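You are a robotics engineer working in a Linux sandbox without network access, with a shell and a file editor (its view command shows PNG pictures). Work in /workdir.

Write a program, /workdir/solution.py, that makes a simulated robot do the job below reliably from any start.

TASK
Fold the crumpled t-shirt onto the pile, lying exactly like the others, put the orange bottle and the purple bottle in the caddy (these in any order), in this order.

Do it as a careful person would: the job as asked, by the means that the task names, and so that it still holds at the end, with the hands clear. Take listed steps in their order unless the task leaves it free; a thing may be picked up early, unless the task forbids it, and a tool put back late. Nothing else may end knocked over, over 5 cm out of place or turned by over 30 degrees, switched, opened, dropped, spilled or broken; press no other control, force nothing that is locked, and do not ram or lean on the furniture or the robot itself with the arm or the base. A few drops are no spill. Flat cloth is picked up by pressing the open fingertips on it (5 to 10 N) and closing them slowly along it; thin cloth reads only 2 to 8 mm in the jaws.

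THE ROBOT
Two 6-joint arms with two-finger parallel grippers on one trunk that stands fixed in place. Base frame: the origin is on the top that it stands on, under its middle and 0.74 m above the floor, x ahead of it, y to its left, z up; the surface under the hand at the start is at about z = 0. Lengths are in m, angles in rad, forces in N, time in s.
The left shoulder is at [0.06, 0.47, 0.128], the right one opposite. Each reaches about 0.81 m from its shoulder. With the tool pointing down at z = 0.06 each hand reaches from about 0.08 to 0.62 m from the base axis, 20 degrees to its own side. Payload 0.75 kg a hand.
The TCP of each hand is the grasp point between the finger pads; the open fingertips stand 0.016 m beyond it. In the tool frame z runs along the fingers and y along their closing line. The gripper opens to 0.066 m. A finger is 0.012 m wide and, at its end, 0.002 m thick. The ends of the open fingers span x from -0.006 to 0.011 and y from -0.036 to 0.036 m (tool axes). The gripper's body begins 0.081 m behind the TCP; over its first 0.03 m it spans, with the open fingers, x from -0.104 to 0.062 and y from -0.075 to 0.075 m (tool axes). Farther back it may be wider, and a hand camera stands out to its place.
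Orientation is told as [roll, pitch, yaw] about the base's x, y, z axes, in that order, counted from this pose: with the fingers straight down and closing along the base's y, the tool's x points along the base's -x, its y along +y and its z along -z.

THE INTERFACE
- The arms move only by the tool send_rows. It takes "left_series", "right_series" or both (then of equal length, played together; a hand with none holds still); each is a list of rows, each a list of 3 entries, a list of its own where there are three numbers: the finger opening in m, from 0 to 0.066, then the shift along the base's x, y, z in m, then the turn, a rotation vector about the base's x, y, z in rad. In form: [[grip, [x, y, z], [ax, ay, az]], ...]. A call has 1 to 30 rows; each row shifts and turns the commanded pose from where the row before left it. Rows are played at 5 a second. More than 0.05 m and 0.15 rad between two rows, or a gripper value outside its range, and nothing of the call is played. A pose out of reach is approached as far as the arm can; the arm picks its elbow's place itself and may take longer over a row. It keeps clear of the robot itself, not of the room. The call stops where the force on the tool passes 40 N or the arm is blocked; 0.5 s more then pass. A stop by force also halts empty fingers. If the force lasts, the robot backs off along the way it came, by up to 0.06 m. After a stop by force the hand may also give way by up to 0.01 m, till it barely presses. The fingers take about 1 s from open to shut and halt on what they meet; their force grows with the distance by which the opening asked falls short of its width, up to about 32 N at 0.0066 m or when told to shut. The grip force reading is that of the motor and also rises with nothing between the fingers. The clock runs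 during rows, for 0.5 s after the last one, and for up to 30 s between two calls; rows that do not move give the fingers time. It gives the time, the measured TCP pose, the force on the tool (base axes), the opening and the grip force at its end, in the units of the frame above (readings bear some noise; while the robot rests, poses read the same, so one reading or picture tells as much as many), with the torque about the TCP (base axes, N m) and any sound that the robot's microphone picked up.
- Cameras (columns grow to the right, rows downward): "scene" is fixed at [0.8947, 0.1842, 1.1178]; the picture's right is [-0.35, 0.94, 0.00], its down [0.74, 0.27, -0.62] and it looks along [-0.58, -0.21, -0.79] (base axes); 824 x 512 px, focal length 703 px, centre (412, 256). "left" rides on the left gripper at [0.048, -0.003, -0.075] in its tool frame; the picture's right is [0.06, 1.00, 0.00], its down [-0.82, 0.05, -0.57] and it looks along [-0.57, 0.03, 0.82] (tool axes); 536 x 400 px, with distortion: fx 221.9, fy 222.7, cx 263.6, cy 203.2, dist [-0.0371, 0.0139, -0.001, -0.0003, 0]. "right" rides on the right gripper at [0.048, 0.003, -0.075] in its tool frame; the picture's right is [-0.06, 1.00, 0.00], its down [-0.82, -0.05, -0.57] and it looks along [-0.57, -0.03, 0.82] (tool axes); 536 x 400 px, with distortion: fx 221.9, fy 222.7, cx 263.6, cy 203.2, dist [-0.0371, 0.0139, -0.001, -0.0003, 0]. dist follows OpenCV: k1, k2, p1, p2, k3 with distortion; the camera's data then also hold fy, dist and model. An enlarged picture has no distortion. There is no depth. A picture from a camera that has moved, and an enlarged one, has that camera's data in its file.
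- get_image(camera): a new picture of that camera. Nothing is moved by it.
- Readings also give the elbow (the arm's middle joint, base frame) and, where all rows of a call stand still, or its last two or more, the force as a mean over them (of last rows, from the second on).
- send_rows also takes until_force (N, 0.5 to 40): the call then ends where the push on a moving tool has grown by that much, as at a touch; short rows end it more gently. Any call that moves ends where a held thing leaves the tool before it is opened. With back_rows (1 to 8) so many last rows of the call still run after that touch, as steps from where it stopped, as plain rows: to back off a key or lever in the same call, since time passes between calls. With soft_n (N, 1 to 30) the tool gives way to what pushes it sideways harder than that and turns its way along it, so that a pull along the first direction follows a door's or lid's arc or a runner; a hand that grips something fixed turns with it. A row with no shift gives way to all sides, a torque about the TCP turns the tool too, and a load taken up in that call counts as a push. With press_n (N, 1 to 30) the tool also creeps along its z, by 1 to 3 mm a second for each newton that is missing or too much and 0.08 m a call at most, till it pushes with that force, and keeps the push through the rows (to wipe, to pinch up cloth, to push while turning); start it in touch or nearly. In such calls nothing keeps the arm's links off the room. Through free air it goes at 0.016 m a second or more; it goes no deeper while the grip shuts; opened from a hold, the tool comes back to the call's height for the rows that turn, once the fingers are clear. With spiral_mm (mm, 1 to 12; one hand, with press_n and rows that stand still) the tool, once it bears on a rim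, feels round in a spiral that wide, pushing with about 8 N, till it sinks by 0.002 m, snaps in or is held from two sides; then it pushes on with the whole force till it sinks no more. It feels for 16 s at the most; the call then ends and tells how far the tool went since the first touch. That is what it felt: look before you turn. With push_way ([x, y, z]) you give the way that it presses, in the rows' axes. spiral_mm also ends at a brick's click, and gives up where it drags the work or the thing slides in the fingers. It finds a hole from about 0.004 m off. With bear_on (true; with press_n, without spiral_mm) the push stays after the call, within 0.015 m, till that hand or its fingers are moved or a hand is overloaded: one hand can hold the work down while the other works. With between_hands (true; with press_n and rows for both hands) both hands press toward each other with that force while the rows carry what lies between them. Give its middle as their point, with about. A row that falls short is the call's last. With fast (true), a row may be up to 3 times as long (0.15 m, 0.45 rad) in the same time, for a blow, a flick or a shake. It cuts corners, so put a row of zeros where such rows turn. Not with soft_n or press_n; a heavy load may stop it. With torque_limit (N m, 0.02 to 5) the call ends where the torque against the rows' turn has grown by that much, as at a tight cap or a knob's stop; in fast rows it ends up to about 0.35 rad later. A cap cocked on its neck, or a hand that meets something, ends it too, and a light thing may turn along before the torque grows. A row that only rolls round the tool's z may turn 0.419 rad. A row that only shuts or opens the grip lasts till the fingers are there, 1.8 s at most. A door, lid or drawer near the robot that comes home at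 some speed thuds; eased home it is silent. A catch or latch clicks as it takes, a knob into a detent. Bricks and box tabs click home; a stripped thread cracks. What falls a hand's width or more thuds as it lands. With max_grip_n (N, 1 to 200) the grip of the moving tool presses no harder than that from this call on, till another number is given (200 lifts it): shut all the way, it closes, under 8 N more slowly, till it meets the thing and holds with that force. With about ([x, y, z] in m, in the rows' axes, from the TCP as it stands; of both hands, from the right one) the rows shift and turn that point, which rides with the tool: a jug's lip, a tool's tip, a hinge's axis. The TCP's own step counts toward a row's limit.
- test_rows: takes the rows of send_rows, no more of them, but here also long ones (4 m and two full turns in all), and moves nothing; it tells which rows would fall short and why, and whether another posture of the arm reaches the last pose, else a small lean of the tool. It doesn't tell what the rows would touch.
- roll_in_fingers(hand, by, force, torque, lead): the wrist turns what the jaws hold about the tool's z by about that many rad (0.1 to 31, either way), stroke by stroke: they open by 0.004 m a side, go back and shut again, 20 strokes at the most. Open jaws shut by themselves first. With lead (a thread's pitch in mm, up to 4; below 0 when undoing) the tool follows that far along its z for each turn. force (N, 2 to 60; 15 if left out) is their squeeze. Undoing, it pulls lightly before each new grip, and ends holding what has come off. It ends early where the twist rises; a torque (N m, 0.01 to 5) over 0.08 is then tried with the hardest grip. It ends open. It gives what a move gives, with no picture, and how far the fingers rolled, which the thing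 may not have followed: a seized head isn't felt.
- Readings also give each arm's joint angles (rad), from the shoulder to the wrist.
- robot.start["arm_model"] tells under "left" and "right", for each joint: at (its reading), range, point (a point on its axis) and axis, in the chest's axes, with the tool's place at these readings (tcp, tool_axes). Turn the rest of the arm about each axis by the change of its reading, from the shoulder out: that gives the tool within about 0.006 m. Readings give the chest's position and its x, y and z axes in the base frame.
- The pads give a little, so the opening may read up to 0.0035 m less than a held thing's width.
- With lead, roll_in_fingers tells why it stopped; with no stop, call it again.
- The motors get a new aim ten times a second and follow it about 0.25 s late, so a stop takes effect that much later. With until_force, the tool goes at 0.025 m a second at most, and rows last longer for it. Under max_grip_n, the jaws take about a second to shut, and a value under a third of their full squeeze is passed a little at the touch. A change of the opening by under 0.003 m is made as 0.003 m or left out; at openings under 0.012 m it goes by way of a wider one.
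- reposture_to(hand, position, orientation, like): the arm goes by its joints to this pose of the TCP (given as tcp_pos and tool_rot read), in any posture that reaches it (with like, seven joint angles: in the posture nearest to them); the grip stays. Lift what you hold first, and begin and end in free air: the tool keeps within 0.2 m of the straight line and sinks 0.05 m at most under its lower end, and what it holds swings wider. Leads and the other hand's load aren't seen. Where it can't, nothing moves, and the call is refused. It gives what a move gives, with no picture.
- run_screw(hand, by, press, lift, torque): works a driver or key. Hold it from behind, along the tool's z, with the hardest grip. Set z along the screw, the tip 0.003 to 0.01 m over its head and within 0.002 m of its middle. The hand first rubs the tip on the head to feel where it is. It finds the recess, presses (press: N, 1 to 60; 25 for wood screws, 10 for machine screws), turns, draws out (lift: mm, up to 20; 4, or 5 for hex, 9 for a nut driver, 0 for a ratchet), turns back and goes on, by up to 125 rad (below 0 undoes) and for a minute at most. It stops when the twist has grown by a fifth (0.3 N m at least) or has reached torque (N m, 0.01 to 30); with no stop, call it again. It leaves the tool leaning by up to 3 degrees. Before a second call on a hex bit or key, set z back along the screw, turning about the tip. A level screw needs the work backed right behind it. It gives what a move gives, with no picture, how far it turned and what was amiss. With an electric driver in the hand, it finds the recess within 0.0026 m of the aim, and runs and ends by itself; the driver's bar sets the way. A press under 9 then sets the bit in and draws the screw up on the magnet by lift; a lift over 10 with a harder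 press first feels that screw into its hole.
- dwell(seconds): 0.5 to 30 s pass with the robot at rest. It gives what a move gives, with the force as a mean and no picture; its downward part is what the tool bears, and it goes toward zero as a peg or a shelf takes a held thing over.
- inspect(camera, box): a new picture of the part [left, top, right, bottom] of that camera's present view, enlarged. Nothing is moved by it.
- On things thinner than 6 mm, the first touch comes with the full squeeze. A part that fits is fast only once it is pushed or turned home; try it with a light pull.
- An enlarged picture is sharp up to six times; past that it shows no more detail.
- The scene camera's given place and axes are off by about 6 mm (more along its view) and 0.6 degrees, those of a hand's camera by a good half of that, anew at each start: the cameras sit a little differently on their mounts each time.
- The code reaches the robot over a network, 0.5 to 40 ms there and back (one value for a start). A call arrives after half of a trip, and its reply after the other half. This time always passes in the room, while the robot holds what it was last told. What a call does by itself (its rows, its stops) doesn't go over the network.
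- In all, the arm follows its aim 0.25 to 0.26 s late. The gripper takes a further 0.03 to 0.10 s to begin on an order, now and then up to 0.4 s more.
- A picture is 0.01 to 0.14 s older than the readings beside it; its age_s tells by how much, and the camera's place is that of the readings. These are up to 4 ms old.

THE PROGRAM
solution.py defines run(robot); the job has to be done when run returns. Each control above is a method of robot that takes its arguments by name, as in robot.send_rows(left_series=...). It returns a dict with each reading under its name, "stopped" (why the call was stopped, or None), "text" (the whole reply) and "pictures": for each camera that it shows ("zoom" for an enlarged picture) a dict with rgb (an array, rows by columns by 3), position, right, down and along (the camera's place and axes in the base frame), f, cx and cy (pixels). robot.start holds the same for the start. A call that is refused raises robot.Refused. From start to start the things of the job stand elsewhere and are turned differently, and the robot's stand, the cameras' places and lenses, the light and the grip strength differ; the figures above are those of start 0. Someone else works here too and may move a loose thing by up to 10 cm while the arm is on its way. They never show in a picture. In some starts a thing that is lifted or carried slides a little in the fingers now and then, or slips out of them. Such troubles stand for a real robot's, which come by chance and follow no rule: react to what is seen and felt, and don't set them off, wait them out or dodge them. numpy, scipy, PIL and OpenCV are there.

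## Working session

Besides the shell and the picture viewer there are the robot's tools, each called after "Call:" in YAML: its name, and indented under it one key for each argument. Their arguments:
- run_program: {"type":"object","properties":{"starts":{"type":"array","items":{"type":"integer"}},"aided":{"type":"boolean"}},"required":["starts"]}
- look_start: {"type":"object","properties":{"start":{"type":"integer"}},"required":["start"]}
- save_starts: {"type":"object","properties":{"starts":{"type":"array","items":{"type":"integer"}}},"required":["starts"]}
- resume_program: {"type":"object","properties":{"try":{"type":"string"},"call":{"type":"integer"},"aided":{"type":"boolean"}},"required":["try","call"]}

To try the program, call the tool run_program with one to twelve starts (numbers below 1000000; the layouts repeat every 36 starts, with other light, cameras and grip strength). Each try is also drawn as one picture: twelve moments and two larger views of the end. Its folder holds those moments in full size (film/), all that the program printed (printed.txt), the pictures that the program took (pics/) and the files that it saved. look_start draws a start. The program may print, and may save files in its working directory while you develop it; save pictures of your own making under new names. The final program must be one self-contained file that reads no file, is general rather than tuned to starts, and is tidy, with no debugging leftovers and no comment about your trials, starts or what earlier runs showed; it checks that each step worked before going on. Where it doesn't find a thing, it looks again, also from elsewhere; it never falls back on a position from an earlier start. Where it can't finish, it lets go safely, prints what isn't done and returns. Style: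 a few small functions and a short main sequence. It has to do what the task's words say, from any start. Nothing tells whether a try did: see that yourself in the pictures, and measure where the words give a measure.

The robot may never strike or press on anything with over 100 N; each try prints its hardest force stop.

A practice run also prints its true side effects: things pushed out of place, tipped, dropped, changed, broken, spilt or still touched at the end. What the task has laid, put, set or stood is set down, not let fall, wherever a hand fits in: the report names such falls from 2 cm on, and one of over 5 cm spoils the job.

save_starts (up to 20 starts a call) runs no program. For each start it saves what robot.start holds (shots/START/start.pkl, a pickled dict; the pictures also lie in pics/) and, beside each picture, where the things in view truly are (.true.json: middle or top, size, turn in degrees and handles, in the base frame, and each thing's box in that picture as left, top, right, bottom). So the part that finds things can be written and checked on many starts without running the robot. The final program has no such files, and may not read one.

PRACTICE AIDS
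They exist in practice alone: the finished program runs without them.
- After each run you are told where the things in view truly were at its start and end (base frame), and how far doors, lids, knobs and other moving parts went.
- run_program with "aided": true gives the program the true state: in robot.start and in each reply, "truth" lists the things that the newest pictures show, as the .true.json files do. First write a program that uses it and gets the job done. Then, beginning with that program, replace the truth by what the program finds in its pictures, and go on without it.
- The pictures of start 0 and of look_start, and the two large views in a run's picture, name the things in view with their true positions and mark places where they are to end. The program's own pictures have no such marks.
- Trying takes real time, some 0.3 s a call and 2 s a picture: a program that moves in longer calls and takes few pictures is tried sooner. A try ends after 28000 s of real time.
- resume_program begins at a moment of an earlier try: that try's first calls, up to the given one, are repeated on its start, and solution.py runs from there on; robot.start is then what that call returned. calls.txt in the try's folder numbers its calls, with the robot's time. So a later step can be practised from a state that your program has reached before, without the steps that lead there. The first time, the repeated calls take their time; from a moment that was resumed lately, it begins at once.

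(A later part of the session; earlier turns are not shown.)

Call:
run_program:
  starts: [72,74,6,82,92,97,105,77,79,81,86,101]
  aided: true

```text
start 72: the program ran to its end; ended at 363 s after 245 calls; force stops 0; side effects: shirt board was pushed out of place; picture: runs/043_start72/film.png
truly, at the start (base frame, m): painting t-shirt middle [0.289, 0.098, 0.032], its own corners (two of the hem, then the upper outer ends) [[0.367, 0.081, 0.001], [0.295, 0.093, 0.001], [0.267, 0.207, 0.001], [0.322, 0.009, 0.001]], the middle of its top edge [0.213, 0.142, 0.005], 21% lying open; orange bottle middle [0.415, -0.183, 0.044], turned 152.0 degrees; paint caddy top [0.241, -0.174, 0.004], turned 84.0 degrees; purple bottle middle [0.416, -0.314, 0.044], turned -143.0 degrees; caddy middle [0.241, -0.174, 0.02], turned 84.0 degrees
truly, at the end (base frame, m): painting t-shirt middle [0.392, 0.105, 0.014], its own corners (two of the hem, then the upper outer ends) [[0.475, 0.106, 0.019], [0.376, 0.128, 0.017], [0.431, 0.054, 0.012], [0.41, 0.178, 0.011]], the middle of its top edge [0.517, 0.123, 0.002], 27% lying open; orange bottle middle [0.243, -0.146, 0.048], turned -144.0 degrees; paint caddy top [0.241, -0.174, 0.004], turned 84.0 degrees; purple bottle middle [0.24, -0.203, 0.048], turned -79.0 degrees; folded t-shirt middle [0.33, 0.355, 0.039], turned 76.0 degrees; folded t-shirt middle [0.323, 0.358, 0.018], turned 74.0 degrees; shirt board middle [0.326, 0.353, 0.004], turned 75.0 degrees; caddy middle [0.241, -0.174, 0.02], turned 84.0 degrees
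Not done: folding the shirt onto the pile: the pile does not slide within reach of both hands

start 74: the program ran to its end; ended at 382 s after 254 calls; force stops 0; side effects: shirt board was pushed out of place; picture: runs/043_start74/film.png
truly, at the start (base frame, m): painting t-shirt middle [0.261, 0.126, 0.032], its own corners (two of the hem, then the upper outer ends) [[0.34, 0.133, 0.001], [0.268, 0.122, 0.001], [0.207, 0.223, 0.001], [0.319, 0.051, 0.001]], the middle of its top edge [0.175, 0.145, 0.005], 21% lying open; orange bottle middle [0.436, -0.185, 0.044], turned 84.0 degrees; paint caddy top [0.263, -0.24, 0.004], turned -50.0 degrees; purple bottle middle [0.408, -0.296, 0.044], turned 133.0 degrees; caddy middle [0.263, -0.24, 0.02], turned -50.0 degrees
truly, at the end (base frame, m): painting t-shirt middle [0.306, 0.276, 0.065], its own corners (two of the hem, then the upper outer ends) [[0.225, 0.179, 0.054], [0.264, 0.336, 0.058], [0.235, 0.262, 0.069], [0.258, 0.265, 0.051]], the middle of its top edge [0.194, 0.334, 0.029], 33% lying open; orange bottle middle [0.283, -0.263, 0.048], turned 13.0 degrees; paint caddy top [0.264, -0.24, 0.004], turned -50.0 degrees; purple bottle middle [0.244, -0.221, 0.048], turned 84.0 degrees; caddy middle [0.264, -0.24, 0.02], turned -50.0 degrees; folded t-shirt middle [0.305, 0.275, 0.039], turned 76.0 degrees; folded t-shirt middle [0.298, 0.278, 0.018], turned 74.0 degrees; shirt board middle [0.3, 0.273, 0.004], turned 75.0 degrees
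Not done: laying the shirt neatly on the pile: the pile's board is not to be seen
Not done: folding the shirt onto the pile: the pile's board is not to be seen

start 6: the program ran to its end; ended at 411 s after 258 calls; force stops 0; side effects: none; picture: runs/043_start6/film.png
truly, at the start (base frame, m): painting t-shirt middle [0.239, 0.181, 0.032], its own corners (two of the hem, then the upper outer ends) [[0.318, 0.181, 0.001], [0.245, 0.177, 0.001], [0.195, 0.283, 0.001], [0.29, 0.101, 0.001]], the middle of its top edge [0.156, 0.208, 0.005], 21% lying open; orange bottle middle [0.361, -0.21, 0.044], turned -163.0 degrees; paint caddy top [0.229, -0.238, 0.004], turned 97.0 degrees; purple bottle middle [0.353, -0.302, 0.044], turned -3.0 degrees; caddy middle [0.229, -0.238, 0.02], turned 97.0 degrees
truly, at the end (base frame, m): painting t-shirt middle [0.39, 0.533, 0.063], its own corners (two of the hem, then the upper outer ends) [[0.34, 0.507, 0.057], [0.353, 0.551, 0.058], [0.304, 0.507, 0.056], [0.348, 0.54, 0.059]], the middle of its top edge [0.273, 0.567, 0.029], 28% lying open; orange bottle middle [0.231, -0.269, 0.048], turned -107.0 degrees; paint caddy top [0.229, -0.238, 0.004], turned 97.0 degrees; purple bottle middle [0.223, -0.209, 0.048], turned 87.0 degrees; caddy middle [0.229, -0.238, 0.02], turned 97.0 degrees; folded t-shirt middle [0.39, 0.535, 0.039], turned 77.0 degrees; shirt board middle [0.386, 0.533, 0.004], turned 77.0 degrees

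start 82: the program ran to its end; ended at 407 s after 268 calls; force stops 0; side effects: shirt board was pushed out of place; picture: runs/043_start82/film.png
truly, at the start (base frame, m): painting t-shirt middle [0.348, 0.175, 0.032], its own corners (two of the hem, then the upper outer ends) [[0.419, 0.212, 0.001], [0.356, 0.175, 0.001], [0.262, 0.246, 0.001], [0.43, 0.128, 0.001]], the middle of its top edge [0.262, 0.162, 0.005], 21% lying open; orange bottle middle [0.442, -0.206, 0.044], turned 46.0 degrees; paint caddy top [0.269, -0.187, 0.004], turned 123.0 degrees; purple bottle middle [0.426, -0.299, 0.044], turned -87.0 degrees; caddy middle [0.269, -0.187, 0.02], turned 123.0 degrees
truly, at the end (base frame, m): painting t-shirt middle [0.349, 0.32, 0.056], its own corners (two of the hem, then the upper outer ends) [[0.329, 0.195, 0.002], [0.294, 0.365, 0.053], [0.284, 0.309, 0.051], [0.306, 0.292, 0.051]], the middle of its top edge [0.239, 0.396, 0.024], 37% lying open; orange bottle middle [0.253, -0.163, 0.048], turned 129.0 degrees; paint caddy top [0.269, -0.187, 0.004], turned 123.0 degrees; purple bottle middle [0.282, -0.211, 0.048], turned 16.0 degrees; caddy middle [0.269, -0.187, 0.02], turned 123.0 degrees; shirt board middle [0.346, 0.325, 0.004], turned 78.0 degrees
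Not done: laying the shirt neatly on the pile: the pile's board is not to be seen
Not done: folding the shirt onto the pile: the pile's board is not to be seen

start 92: the program ran to its end; ended at 371 s after 257 calls; force stops 1, the hardest at 40 N; side effects: shirt board was pushed out of place; picture: runs/043_start92/film.png
truly, at the start (base frame, m): painting t-shirt middle [0.321, -0.028, 0.032], its own corners (two of the hem, then the upper outer ends) [[0.401, -0.024, 0.001], [0.328, -0.032, 0.001], [0.271, 0.071, 0.001], [0.377, -0.105, 0.001]], the middle of its top edge [0.237, -0.006, 0.005], 21% lying open; orange bottle middle [0.442, -0.286, 0.044], turned -38.0 degrees; paint caddy top [0.282, -0.269, 0.004], turned 59.0 degrees; purple bottle middle [0.417, -0.356, 0.044], turned -109.0 degrees; folded t-shirt middle [0.306, 0.423, 0.039], turned 76.0 degrees; folded t-shirt middle [0.299, 0.426, 0.018], turned 75.0 degrees; shirt board middle [0.301, 0.421, 0.004], turned 75.0 degrees; caddy middle [0.282, -0.269, 0.02], turned 59.0 degrees
truly, at the end (base frame, m): painting t-shirt middle [0.288, 0.252, 0.056], its own corners (two of the hem, then the upper outer ends) [[0.247, 0.151, 0.016], [0.24, 0.316, 0.055], [0.223, 0.229, 0.055], [0.231, 0.256, 0.051]], the middle of its top edge [0.165, 0.295, 0.025], 32% lying open; orange bottle middle [0.266, -0.292, 0.048], turned -29.0 degrees; paint caddy top [0.282, -0.269, 0.004], turned 59.0 degrees; purple bottle middle [0.295, -0.242, 0.048], turned -58.0 degrees; caddy middle [0.282, -0.269, 0.02], turned 59.0 degrees; folded t-shirt middle [0.294, 0.287, 0.039], turned 96.0 degrees; shirt board middle [0.292, 0.331, 0.004], turned 84.0 degrees; folded t-shirt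 middle [0.283, 0.278, 0.018], turned 94.0 degrees
Not done: folding the shirt onto the pile: a move was cut short (stopped in row 18 (left hand): the force on the tool passed its limit at 40 N (the readings are from after the stop); the commanded pose is now the measured one)

start 97: the program ran to its end; ended at 415 s after 279 calls; force stops 0; side effects: none; picture: runs/043_start97/film.png
truly, at the start (base frame, m): painting t-shirt middle [0.14, 0.128, 0.032], its own corners (two of the hem, then the upper outer ends) [[0.212, 0.161, 0.001], [0.147, 0.128, 0.001], [0.058, 0.203, 0.001], [0.219, 0.076, 0.001]], the middle of its top edge [0.053, 0.119, 0.005], 20% lying open; orange bottle middle [0.336, -0.13, 0.044], turned -177.0 degrees; paint caddy top [0.132, -0.25, 0.004], turned 97.0 degrees; purple bottle middle [0.279, -0.255, 0.044], turned 136.0 degrees; caddy middle [0.132, -0.25, 0.02], turned 97.0 degrees
truly, at the end (base frame, m): painting t-shirt middle [0.314, 0.526, 0.06], its own corners (two of the hem, then the upper outer ends) [[0.309, 0.47, 0.051], [0.295, 0.541, 0.058], [0.229, 0.566, 0.051], [0.238, 0.517, 0.053]], the middle of its top edge [0.193, 0.503, 0.008], 31% lying open; orange bottle middle [0.135, -0.279, 0.048], turned -101.0 degrees; purple bottle middle [0.129, -0.223, 0.048], turned -147.0 degrees; folded t-shirt middle [0.327, 0.539, 0.039], turned 96.0 degrees; folded t-shirt middle [0.316, 0.534, 0.018], turned 94.0 degrees; shirt board middle [0.322, 0.537, 0.004], turned 95.0 degrees; caddy middle [0.132, -0.25, 0.02], turned 97.0 degrees

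start 105: the program ran to its end; ended at 433 s after 280 calls; force stops 0; side effects: paint shirt is still touched; picture: runs/043_start105/film.png
truly, at the start (base frame, m): painting t-shirt middle [0.276, 0.149, 0.032], its own corners (two of the hem, then the upper outer ends) [[0.35, 0.119, 0.001], [0.28, 0.143, 0.001], [0.273, 0.26, 0.001], [0.293, 0.056, 0.001]], the middle of its top edge [0.209, 0.205, 0.005], 21% lying open; orange bottle middle [0.411, -0.157, 0.044], turned 93.0 degrees; paint caddy top [0.259, -0.178, 0.004], turned 111.0 degrees; purple bottle middle [0.379, -0.256, 0.044], turned 118.0 degrees; caddy middle [0.259, -0.178, 0.02], turned 111.0 degrees
truly, at the end (base frame, m): painting t-shirt middle [0.296, 0.515, 0.057], its own corners (two of the hem, then the upper outer ends) [[0.264, 0.441, 0.049], [0.259, 0.562, 0.058], [0.24, 0.508, 0.059], [0.216, 0.362, 0.001]], the middle of its top edge [0.199, 0.543, 0.051], 36% lying open; orange bottle middle [0.268, -0.201, 0.048], turned -176.0 degrees; paint caddy top [0.259, -0.178, 0.004], turned 111.0 degrees; purple bottle middle [0.249, -0.149, 0.048], turned -101.0 degrees; folded t-shirt middle [0.284, 0.533, 0.039], turned 89.0 degrees; folded t-shirt middle [0.282, 0.53, 0.018], turned 90.0 degrees; shirt board middle [0.295, 0.505, 0.004], turned 90.0 degrees; caddy middle [0.259, -0.178, 0.02], turned 111.0 degrees
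Not done: folding the shirt onto the pile: the pile's board is not to be seen

start 77: the program ran to its end; ended at 365 s after 254 calls; force stops 0; side effects: shirt board was pushed out of place; picture: runs/043_start77/film.png
truly, at the start (base frame, m): painting t-shirt middle [0.36, 0.081, 0.032], its own corners (two of the hem, then the upper outer ends) [[0.433, 0.113, 0.001], [0.367, 0.08, 0.001], [0.279, 0.157, 0.001], [0.438, 0.028, 0.001]], the middle of its top edge [0.273, 0.074, 0.005], 20% lying open; orange bottle middle [0.435, -0.262, 0.044], turned 98.0 degrees; paint caddy top [0.27, -0.267, 0.004], turned 87.0 degrees; purple bottle middle [0.368, -0.388, 0.044], turned -3.0 degrees; folded t-shirt middle [0.378, 0.463, 0.039], turned 66.0 degrees; folded t-shirt middle [0.372, 0.46, 0.018], turned 64.0 degrees; shirt board middle [0.374, 0.462, 0.004], turned 65.0 degrees; caddy middle [0.27, -0.267, 0.02], turned 87.0 degrees
truly, at the end (base frame, m): painting t-shirt middle [0.314, 0.267, 0.062], its own corners (two of the hem, then the upper outer ends) [[0.246, 0.184, 0.032], [0.293, 0.333, 0.054], [0.253, 0.243, 0.062], [0.239, 0.26, 0.051]], the middle of its top edge [0.198, 0.316, 0.029], 34% lying open; orange bottle middle [0.268, -0.291, 0.048], turned 166.0 degrees; paint caddy top [0.27, -0.267, 0.004], turned 87.0 degrees; purple bottle middle [0.271, -0.236, 0.048], turned 104.0 degrees; caddy middle [0.27, -0.267, 0.02], turned 87.0 degrees; folded t-shirt middle [0.313, 0.268, 0.039], turned 80.0 degrees; folded t-shirt middle [0.305, 0.273, 0.018], turned 79.0 degrees; shirt board middle [0.308, 0.265, 0.004], turned 79.0 degrees
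Not done: laying the shirt neatly on the pile: the pile's board is not to be seen
Not done: folding the shirt onto the pile: the pile's board is not to be seen

start 79: the program ran to its end; ended at 438 s after 295 calls; force stops 0; side effects: none; picture: runs/043_start79/film.png
truly, at the start (base frame, m): painting t-shirt middle [0.247, 0.173, 0.032], its own corners (two of the hem, then the upper outer ends) [[0.326, 0.173, 0.001], [0.253, 0.169, 0.001], [0.203, 0.275, 0.001], [0.297, 0.093, 0.001]], the middle of its top edge [0.164, 0.2, 0.005], 21% lying open; orange bottle middle [0.402, -0.144, 0.044], turned -3.0 degrees; paint caddy top [0.252, -0.222, 0.004], turned 96.0 degrees; purple bottle middle [0.437, -0.265, 0.044], turned 177.0 degrees; caddy middle [0.252, -0.222, 0.02], turned 96.0 degrees
truly, at the end (base frame, m): painting t-shirt middle [0.36, 0.55, 0.062], its own corners (two of the hem, then the upper outer ends) [[0.329, 0.474, 0.057], [0.285, 0.617, 0.054], [0.295, 0.502, 0.063], [0.294, 0.52, 0.05]], the middle of its top edge [0.235, 0.542, 0.026], 32% lying open; orange bottle middle [0.256, -0.247, 0.048], turned 72.0 degrees; paint caddy top [0.252, -0.222, 0.004], turned 96.0 degrees; purple bottle middle [0.251, -0.193, 0.048], turned -117.0 degrees; caddy middle [0.252, -0.222, 0.02], turned 96.0 degrees; folded t-shirt middle [0.364, 0.55, 0.039], turned 99.0 degrees; folded t-shirt middle [0.354, 0.541, 0.018], turned 98.0 degrees; shirt board middle [0.36, 0.545, 0.004], turned 98.0 degrees

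start 81: the program ran to its end; ended at 400 s after 260 calls; force stops 0; side effects: none; picture: runs/043_start81/film.png
truly, at the start (base frame, m): painting t-shirt middle [0.367, 0.071, 0.032], its own corners (two of the hem, then the upper outer ends) [[0.442, 0.099, 0.001], [0.375, 0.07, 0.001], [0.29, 0.152, 0.001], [0.443, 0.014, 0.001]], the middle of its top edge [0.28, 0.068, 0.005], 20% lying open; orange bottle middle [0.437, -0.28, 0.044], turned 154.0 degrees; paint caddy top [0.255, -0.269, 0.004], turned 130.0 degrees; purple bottle middle [0.432, -0.368, 0.044], turned 93.0 degrees; folded t-shirt middle [0.31, 0.427, 0.039], turned 81.0 degrees; folded t-shirt middle [0.303, 0.432, 0.018], turned 79.0 degrees; shirt board middle [0.306, 0.424, 0.004], turned 80.0 degrees; caddy middle [0.255, -0.269, 0.02], turned 130.0 degrees
truly, at the end (base frame, m): painting t-shirt middle [0.311, 0.42, 0.063], its own corners (two of the hem, then the upper outer ends) [[0.24, 0.39, 0.055], [0.263, 0.47, 0.053], [0.243, 0.389, 0.065], [0.281, 0.435, 0.062]], the middle of its top edge [0.2, 0.453, 0.021], 30% lying open; orange bottle middle [0.237, -0.251, 0.048], turned 42.0 degrees; paint caddy top [0.255, -0.269, 0.004], turned 130.0 degrees; purple bottle middle [0.273, -0.296, 0.048], turned 23.0 degrees; folded t-shirt middle [0.321, 0.43, 0.039], turned 78.0 degrees; folded t-shirt middle [0.313, 0.434, 0.018], turned 77.0 degrees; caddy middle [0.255, -0.269, 0.02], turned 130.0 degrees; shirt board middle [0.316, 0.428, 0.004], turned 78.0 degrees

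start 86: the program ran to its end; ended at 388 s after 256 calls; force stops 0; side effects: none; picture: runs/043_start86/film.png
truly, at the start (base frame, m): painting t-shirt middle [0.217, 0.073, 0.032], its own corners (two of the hem, then the upper outer ends) [[0.288, 0.11, 0.001], [0.225, 0.073, 0.001], [0.131, 0.144, 0.001], [0.299, 0.026, 0.001]], the middle of its top edge [0.131, 0.059, 0.005], 21% lying open; orange bottle middle [0.362, -0.279, 0.044], turned 124.0 degrees; paint caddy top [0.208, -0.322, 0.004], turned 75.0 degrees; purple bottle middle [0.314, -0.393, 0.044], turned 63.0 degrees; folded t-shirt middle [0.335, 0.423, 0.039], turned 72.0 degrees; folded t-shirt middle [0.328, 0.423, 0.018], turned 70.0 degrees; shirt board middle [0.33, 0.421, 0.004], turned 71.0 degrees; caddy middle [0.208, -0.322, 0.02], turned 75.0 degrees
truly, at the end (base frame, m): painting t-shirt middle [0.338, 0.41, 0.066], its own corners (two of the hem, then the upper outer ends) [[0.308, 0.384, 0.052], [0.326, 0.474, 0.057], [0.262, 0.452, 0.051], [0.301, 0.396, 0.061]], the middle of its top edge [0.2, 0.402, 0.02], 28% lying open; orange bottle middle [0.219, -0.297, 0.048], turned 179.0 degrees; paint caddy top [0.208, -0.322, 0.004], turned 75.0 degrees; purple bottle middle [0.204, -0.355, 0.048], turned 149.0 degrees; folded t-shirt middle [0.342, 0.429, 0.039], turned 76.0 degrees; folded t-shirt middle [0.335, 0.432, 0.018], turned 75.0 degrees; caddy middle [0.208, -0.322, 0.02], turned 75.0 degrees; shirt board middle [0.337, 0.427, 0.004], turned 75.0 degrees

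start 101: the program ran to its end; ended at 442 s after 288 calls; force stops 0; side effects: none; picture: runs/043_start101/film.png
truly, at the start (base frame, m): painting t-shirt middle [0.237, 0.206, 0.032], its own corners (two of the hem, then the upper outer ends) [[0.312, 0.235, 0.001], [0.245, 0.205, 0.001], [0.159, 0.285, 0.001], [0.314, 0.15, 0.001]], the middle of its top edge [0.15, 0.202, 0.005], 21% lying open; orange bottle middle [0.407, -0.131, 0.044], turned 167.0 degrees; paint caddy top [0.223, -0.268, 0.004], turned 37.0 degrees; purple bottle middle [0.384, -0.272, 0.044], turned 92.0 degrees; caddy middle [0.223, -0.268, 0.02], turned 37.0 degrees
truly, at the end (base frame, m): painting t-shirt middle [0.308, 0.541, 0.057], its own corners (two of the hem, then the upper outer ends) [[0.269, 0.445, 0.011], [0.3, 0.657, 0.01], [0.248, 0.586, 0.051], [0.272, 0.533, 0.06]], the middle of its top edge [0.191, 0.513, 0.01], 36% lying open; orange bottle middle [0.199, -0.283, 0.048], turned -172.0 degrees; paint caddy top [0.223, -0.268, 0.004], turned 37.0 degrees; purple bottle middle [0.246, -0.248, 0.048], turned 108.0 degrees; caddy middle [0.223, -0.268, 0.02], turned 37.0 degrees; folded t-shirt middle [0.313, 0.558, 0.039], turned 94.0 degrees; folded t-shirt middle [0.302, 0.553, 0.018], turned 93.0 degrees; shirt board middle [0.309, 0.555, 0.004], turned 94.0 degrees
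Looking again: a move was cut short (stopped in row 5 (right hand): the held thing left the tool; the commanded pose is now the measured one)
```

```bash
cd /workdir; ls; wc -l src/*.py dev/*.py | tail -60; grep '^>' runs/043_*/log.txt | cut -c1-260
```

```text
__pycache__
dev
last.sh
log.txt
ltop.sh
mk.sh
mk2.sh
pics
runs
shots
show.sh
solution.py
src
start0
tools_starts.py
view
    72 src/d_board.py
   170 src/e_bottles.py
   217 src/f_shirt.py
    82 src/g_job.py
   133 dev/acts.py
    57 dev/ba.py
   137 dev/base.py
    30 dev/cal.py
    22 dev/caltest.py
    88 dev/calx.py
    22 dev/camerr.py
    24 dev/colstat.py
    57 dev/devlayer.py
    16 dev/e1.py
    18 dev/e10.py
    12 dev/e11.py
    13 dev/e12.py
    18 dev/e13.py
    12 dev/e14.py
    21 dev/e15.py
    52 dev/e16.py
    15 dev/e17.py
    16 dev/e18.py
    16 dev/e19.py
    12 dev/e2.py
     4 dev/e20.py
     9 dev/e21.py
    13 dev/e22.py
     4 dev/e23.py
    13 dev/e24.py
    10 dev/e25.py
    12 dev/e26.py
    34 dev/e27.py
    22 dev/e28.py
    28 dev/e29.py
    11 dev/e3.py
    27 dev/e30.py
    13 dev/e31.py
    14 dev/e4.py
    53 dev/e40.py
    30 dev/e41.py
     5 dev/e5.py
     7 dev/e6.py
    12 dev/e7.py
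     7 dev/e8.py
     9 dev/e9.py
     4 dev/full.py
    38 dev/hi.py
    32 dev/hooks.py
    12 dev/lay.py
    16 dev/mont.py
    18 dev/off.py
    10 dev/off2.py
    30 dev/p2.py
    11 dev/p3.py
     7 dev/t1.py
    18 dev/t2.py
     8 dev/top.py
    47 dev/vis.py
  2494 total
runs/043_start101/log.txt:> {'heap': array([0.236, 0.207]), 'pile': array([0.3  , 0.554]), 'brink': np.float64(0.5080000000000005), 'caddy': array([ 0.22 , -0.266, 36.   ]), 'bottles': {'orange': array([ 0.402, -0.136]), 'purple': array([ 0.378, -0.274])}, 'la
runs/043_start101/log.txt:> lay 0.2289999666213986 [  0.282   0.272 -11.109] [-0.111 -0.093  0.111  0.093] [0.072 0.002]
runs/043_start101/log.txt:> laid 0 [-0.141 -0.118  0.118  0.118] [ 0.016 -0.015]
runs/043_start101/log.txt:> true corners [[-143, 50], [-115, -95], [99, 97], [108, -84]] neck [-122, -31] hem [[-40, -95, 57], [-32, 103, 37]] top 0.088 open 0.34
runs/043_start101/log.txt:> laid 0.011 [-0.143 -0.118  0.106  0.115] [ 0.011 -0.027]
runs/043_start101/log.txt:> true corners [[-143, 59], [-134, -104], [92, -103], [103, 100]] neck [-125, -36] hem [[-48, -111, 12], [-5, 99, 10]] top 0.085 open 0.36
runs/043_start105/log.txt:> {'heap': array([0.277, 0.153]), 'pile': array([0.334, 0.526]), 'brink': np.float64(0.5620000000000005), 'caddy': array([  0.262,  -0.174, -69.   ]), 'bottles': {'orange': array([ 0.408, -0.152]), 'purple': array([ 0.378, -0.256])}, 
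runs/043_start105/log.txt:> lay 0.24100000858306853 [  0.305   0.302 -16.845] [-0.112 -0.092  0.112  0.092] [0.072 0.003]
runs/043_start105/log.txt:> laid 0 [-0.138 -0.103  0.137  0.09 ] [0.031 0.001]
runs/043_start105/log.txt:> true corners [[-129, 70], [-127, -62], [102, 86], [115, -100]] neck [-123, -7] hem [[1, -101, 70], [-26, 66, 65]] top 0.092 open 0.31
runs/043_start105/log.txt:> laid 0.011 [-0.144 -0.134  0.104  0.101] [0.042 0.024]
runs/043_start105/log.txt:> true corners [[-105, 75], [-64, -152], [114, 90], [118, -92]] neck [-88, 7] hem [[-15, -88, 51], [-27, 28, 58]] top 0.104 open 0.35
runs/043_start6/log.txt:> {'heap': array([0.246, 0.18 ]), 'pile': array([0.39 , 0.546]), 'brink': np.float64(0.5680000000000005), 'caddy': array([  0.236,  -0.236, -81.   ]), 'bottles': {'orange': array([ 0.366, -0.218]), 'purple': array([ 0.356, -0.304])}, 'l
runs/043_start6/log.txt:> lay 0.23000000381469693 [  0.301   0.293 -24.088] [-0.11  -0.093  0.11   0.093] [0.072 0.001]
runs/043_start6/log.txt:> laid 0 [-0.129 -0.092  0.124  0.099] [0.044 0.004]
runs/043_start6/log.txt:> true corners [[-122, -60], [-121, 80], [114, -86], [116, 74]] neck [-119, 11] hem [[-15, -41, 54], [-26, 67, 54]] top 0.088 open 0.29
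runs/043_start6/log.txt:> laid 0.011 [-0.129 -0.095  0.113  0.094] [0.037 0.009]
runs/043_start6/log.txt:> true corners [[-134, 71], [-127, -76], [97, 81], [103, -80]] neck [-121, 4] hem [[-43, -39, 56], [-40, 7, 58]] top 0.088 open 0.28
runs/043_start72/log.txt:> {'heap': array([0.291, 0.1  ]), 'pile': array([0.359, 0.57 ]), 'brink': np.float64(0.5640000000000005), 'caddy': array([ 0.242, -0.172, 84.   ]), 'bottles': {'orange': array([ 0.416, -0.19 ]), 'purple': array([ 0.418, -0.322])}, 'lan
runs/043_start74/log.txt:> {'heap': array([0.263, 0.124]), 'pile': array([0.322, 0.516]), 'brink': np.float64(0.5620000000000005), 'caddy': array([  0.264,  -0.244, -51.   ]), 'bottles': {'orange': array([ 0.436, -0.192]), 'purple': array([ 0.406, -0.306])}, '
runs/043_start74/log.txt:> lay 0.23299998283386197 [  0.299   0.27  -16.051] [-0.111 -0.093  0.111  0.093] [0.071 0.002]
runs/043_start74/log.txt:> laid 0 [-0.129 -0.116  0.126  0.095] [ 0.038 -0.004]
runs/043_start74/log.txt:> true corners [[-117, -78], [-116, 81], [105, -104], [118, 73]] neck [-119, 1] hem [[-21, -121, 10], [-32, 75, 61]] top 0.09 open 0.32
runs/043_start77/log.txt:> {'heap': array([0.359, 0.085]), 'pile': array([0.38 , 0.472]), 'brink': np.float64(0.5580000000000005), 'caddy': array([ 0.274, -0.264, 87.   ]), 'bottles': {'orange': array([ 0.436, -0.26 ]), 'purple': array([ 0.368, -0.382])}, 'lan
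runs/043_start77/log.txt:> lay 0.2310000114440915 [  0.308   0.27  -10.73 ] [-0.111 -0.093  0.111  0.093] [0.071 0.002]
runs/043_start79/log.txt:> {'heap': array([0.257, 0.175]), 'pile': array([0.361, 0.561]), 'brink': np.float64(0.5720000000000005), 'caddy': array([  0.26 ,  -0.224, -84.   ]), 'bottles': {'orange': array([ 0.41 , -0.142]), 'purple': array([ 0.448, -0.274])}, '
runs/043_start79/log.txt:> lay 0.2319999685287472 [  0.307   0.293 -32.161] [-0.112 -0.093  0.112  0.093] [0.072 0.002]
runs/043_start79/log.txt:> laid 0.011 [-0.132 -0.091  0.129  0.101] [0.037 0.005]
runs/043_start79/log.txt:> true corners [[-125, -58], [-111, 89], [107, -81], [112, 86]] neck [-122, 12] hem [[-28, -31, 54], [-44, 76, 55]] top 0.096 open 0.29
runs/043_start79/log.txt:> laid 0 [-0.136 -0.1    0.126  0.111] [0.03  0.015]
runs/043_start79/log.txt:> true corners [[-139, -60], [-115, 94], [95, 89], [111, -82]] neck [-128, 14] hem [[-47, -69, 57], [-66, 79, 54]] top 0.087 open 0.32
runs/043_start81/log.txt:> {'heap': array([0.364, 0.067]), 'pile': array([0.313, 0.431]), 'brink': np.float64(0.5600000000000005), 'caddy': array([  0.252,  -0.274, -51.   ]), 'bottles': {'orange': array([ 0.432, -0.294]), 'purple': array([ 0.424, -0.376])}, '
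runs/043_start81/log.txt:> lay 0.22899997615814177 [  0.277   0.274 -12.928] [-0.111 -0.093  0.111  0.093] [0.072 0.002]
runs/043_start81/log.txt:> laid 0 [-0.131 -0.103  0.117  0.097] [0.037 0.   ]
runs/043_start81/log.txt:> true corners [[-114, 90], [-113, -79], [107, 78], [108, -85]] neck [-121, 10] hem [[-57, -78, 58], [-41, 55, 54]] top 0.089 open 0.31
runs/043_start81/log.txt:> laid 0.011 [-0.139 -0.105  0.102  0.092] [ 0.03  -0.001]
runs/043_start81/log.txt:> true corners [[-128, 76], [-127, -100], [88, -97], [88, 80]] neck [-123, -3] hem [[-71, -56, 55], [-65, 27, 53]] top 0.086 open 0.3
runs/043_start82/log.txt:> {'heap': array([0.353, 0.175]), 'pile': array([0.353, 0.531]), 'brink': np.float64(0.5660000000000005), 'caddy': array([  0.276,  -0.19 , -57.   ]), 'bottles': {'orange': array([ 0.448, -0.208]), 'purple': array([ 0.436, -0.304])}, '
runs/043_start82/log.txt:> lay 0.22999995517730681 [  0.343   0.325 -11.598] [-0.111 -0.092  0.111  0.092] [0.071 0.002]
runs/043_start82/log.txt:> laid 0 [-0.13  -0.127  0.115  0.106] [0.033 0.004]
runs/043_start82/log.txt:> true corners [[-133, -53], [-102, 101], [99, -109], [104, 83]] neck [-121, 24] hem [[-24, -125, 2], [-59, 60, 56]] top 0.094 open 0.33
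runs/043_start86/log.txt:> {'heap': array([0.219, 0.072]), 'pile': array([0.341, 0.427]), 'brink': np.float64(0.5920000000000005), 'caddy': array([ 0.21 , -0.324, 75.   ]), 'bottles': {'orange': array([ 0.362, -0.29 ]), 'purple': array([ 0.312, -0.394])}, 'lan
runs/043_start86/log.txt:> lay 0.22900000047683683 [  0.291   0.272 -13.516] [-0.111 -0.093  0.111  0.093] [0.072 0.002]
runs/043_start86/log.txt:> laid 0.011 [-0.141 -0.109  0.121  0.093] [ 0.027 -0.027]
runs/043_start86/log.txt:> true corners [[-142, 9], [-109, -98], [97, 90], [118, -89]] neck [-132, -49] hem [[-16, -43, 51], [-9, 50, 65]] top 0.101 open 0.27
runs/043_start86/log.txt:> laid 0 [-0.137 -0.107  0.13   0.097] [ 0.024 -0.027]
runs/043_start86/log.txt:> true corners [[-138, 19], [-117, -100], [82, 92], [104, -92]] neck [-132, -59] hem [[-22, -50, 52], [-27, 40, 57]] top 0.098 open 0.28
runs/043_start92/log.txt:> {'heap': array([ 0.318, -0.028]), 'pile': array([0.307, 0.433]), 'brink': np.float64(0.5560000000000005), 'caddy': array([ 0.278, -0.27 , 60.   ]), 'bottles': {'orange': array([ 0.438, -0.284]), 'purple': array([ 0.416, -0.364])}, 'l
runs/043_start92/log.txt:> lay 0.23299998283386197 [ 0.28   0.26  -5.241] [-0.117 -0.1    0.117  0.1  ] [0.071 0.01 ]
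runs/043_start92/log.txt:> laid 0 [-0.131 -0.105  0.126  0.106] [ 0.029 -0.002]
runs/043_start92/log.txt:> true corners [[-141, -47], [-99, 102], [101, -104], [115, 59]] neck [-121, 26] hem [[-27, -76, 55], [-39, 67, 63]] top 0.092 open 0.3
runs/043_start92/log.txt:> laid 0.011 [-0.133 -0.108  0.11   0.112] [0.028 0.009]
runs/043_start92/log.txt:> true corners [[-140, -68], [-109, 123], [69, -102], [115, 65]] neck [-122, 47] hem [[-63, -94, 52], [-46, 58, 60]] top 0.089 open 0.33
runs/043_start97/log.txt:> {'heap': array([0.143, 0.13 ]), 'pile': array([0.308, 0.545]), 'brink': np.float64(0.46200000000000047), 'caddy': array([  0.134,  -0.25 , -84.   ]), 'bottles': {'orange': array([ 0.338, -0.136]), 'purple': array([ 0.282, -0.26 ])}, 
runs/043_start97/log.txt:> lay 0.2039999999999998 [  0.291   0.277 -14.493] [-0.112 -0.093  0.112  0.093] [0.072 0.003]
runs/043_start97/log.txt:> laid 0.011 [-0.156 -0.091  0.112  0.098] [-0.001 -0.003]
runs/043_start97/log.txt:> true corners [[-161, 30], [-143, -59], [91, -92], [97, 86]] neck [-130, -2] hem [[-28, -38, 61], [-6, 16, 57]] top 0.092 open 0.28
runs/043_start97/log.txt:> laid 0 [-0.153 -0.112  0.116  0.097] [-0.004 -0.01 ]
runs/043_start97/log.txt:> true corners [[-153, 47], [-121, -107], [80, 87], [87, -88]] neck [-137, -22] hem [[-26, -66, 51], [-31, 5, 58]] top 0.096 open 0.32
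```

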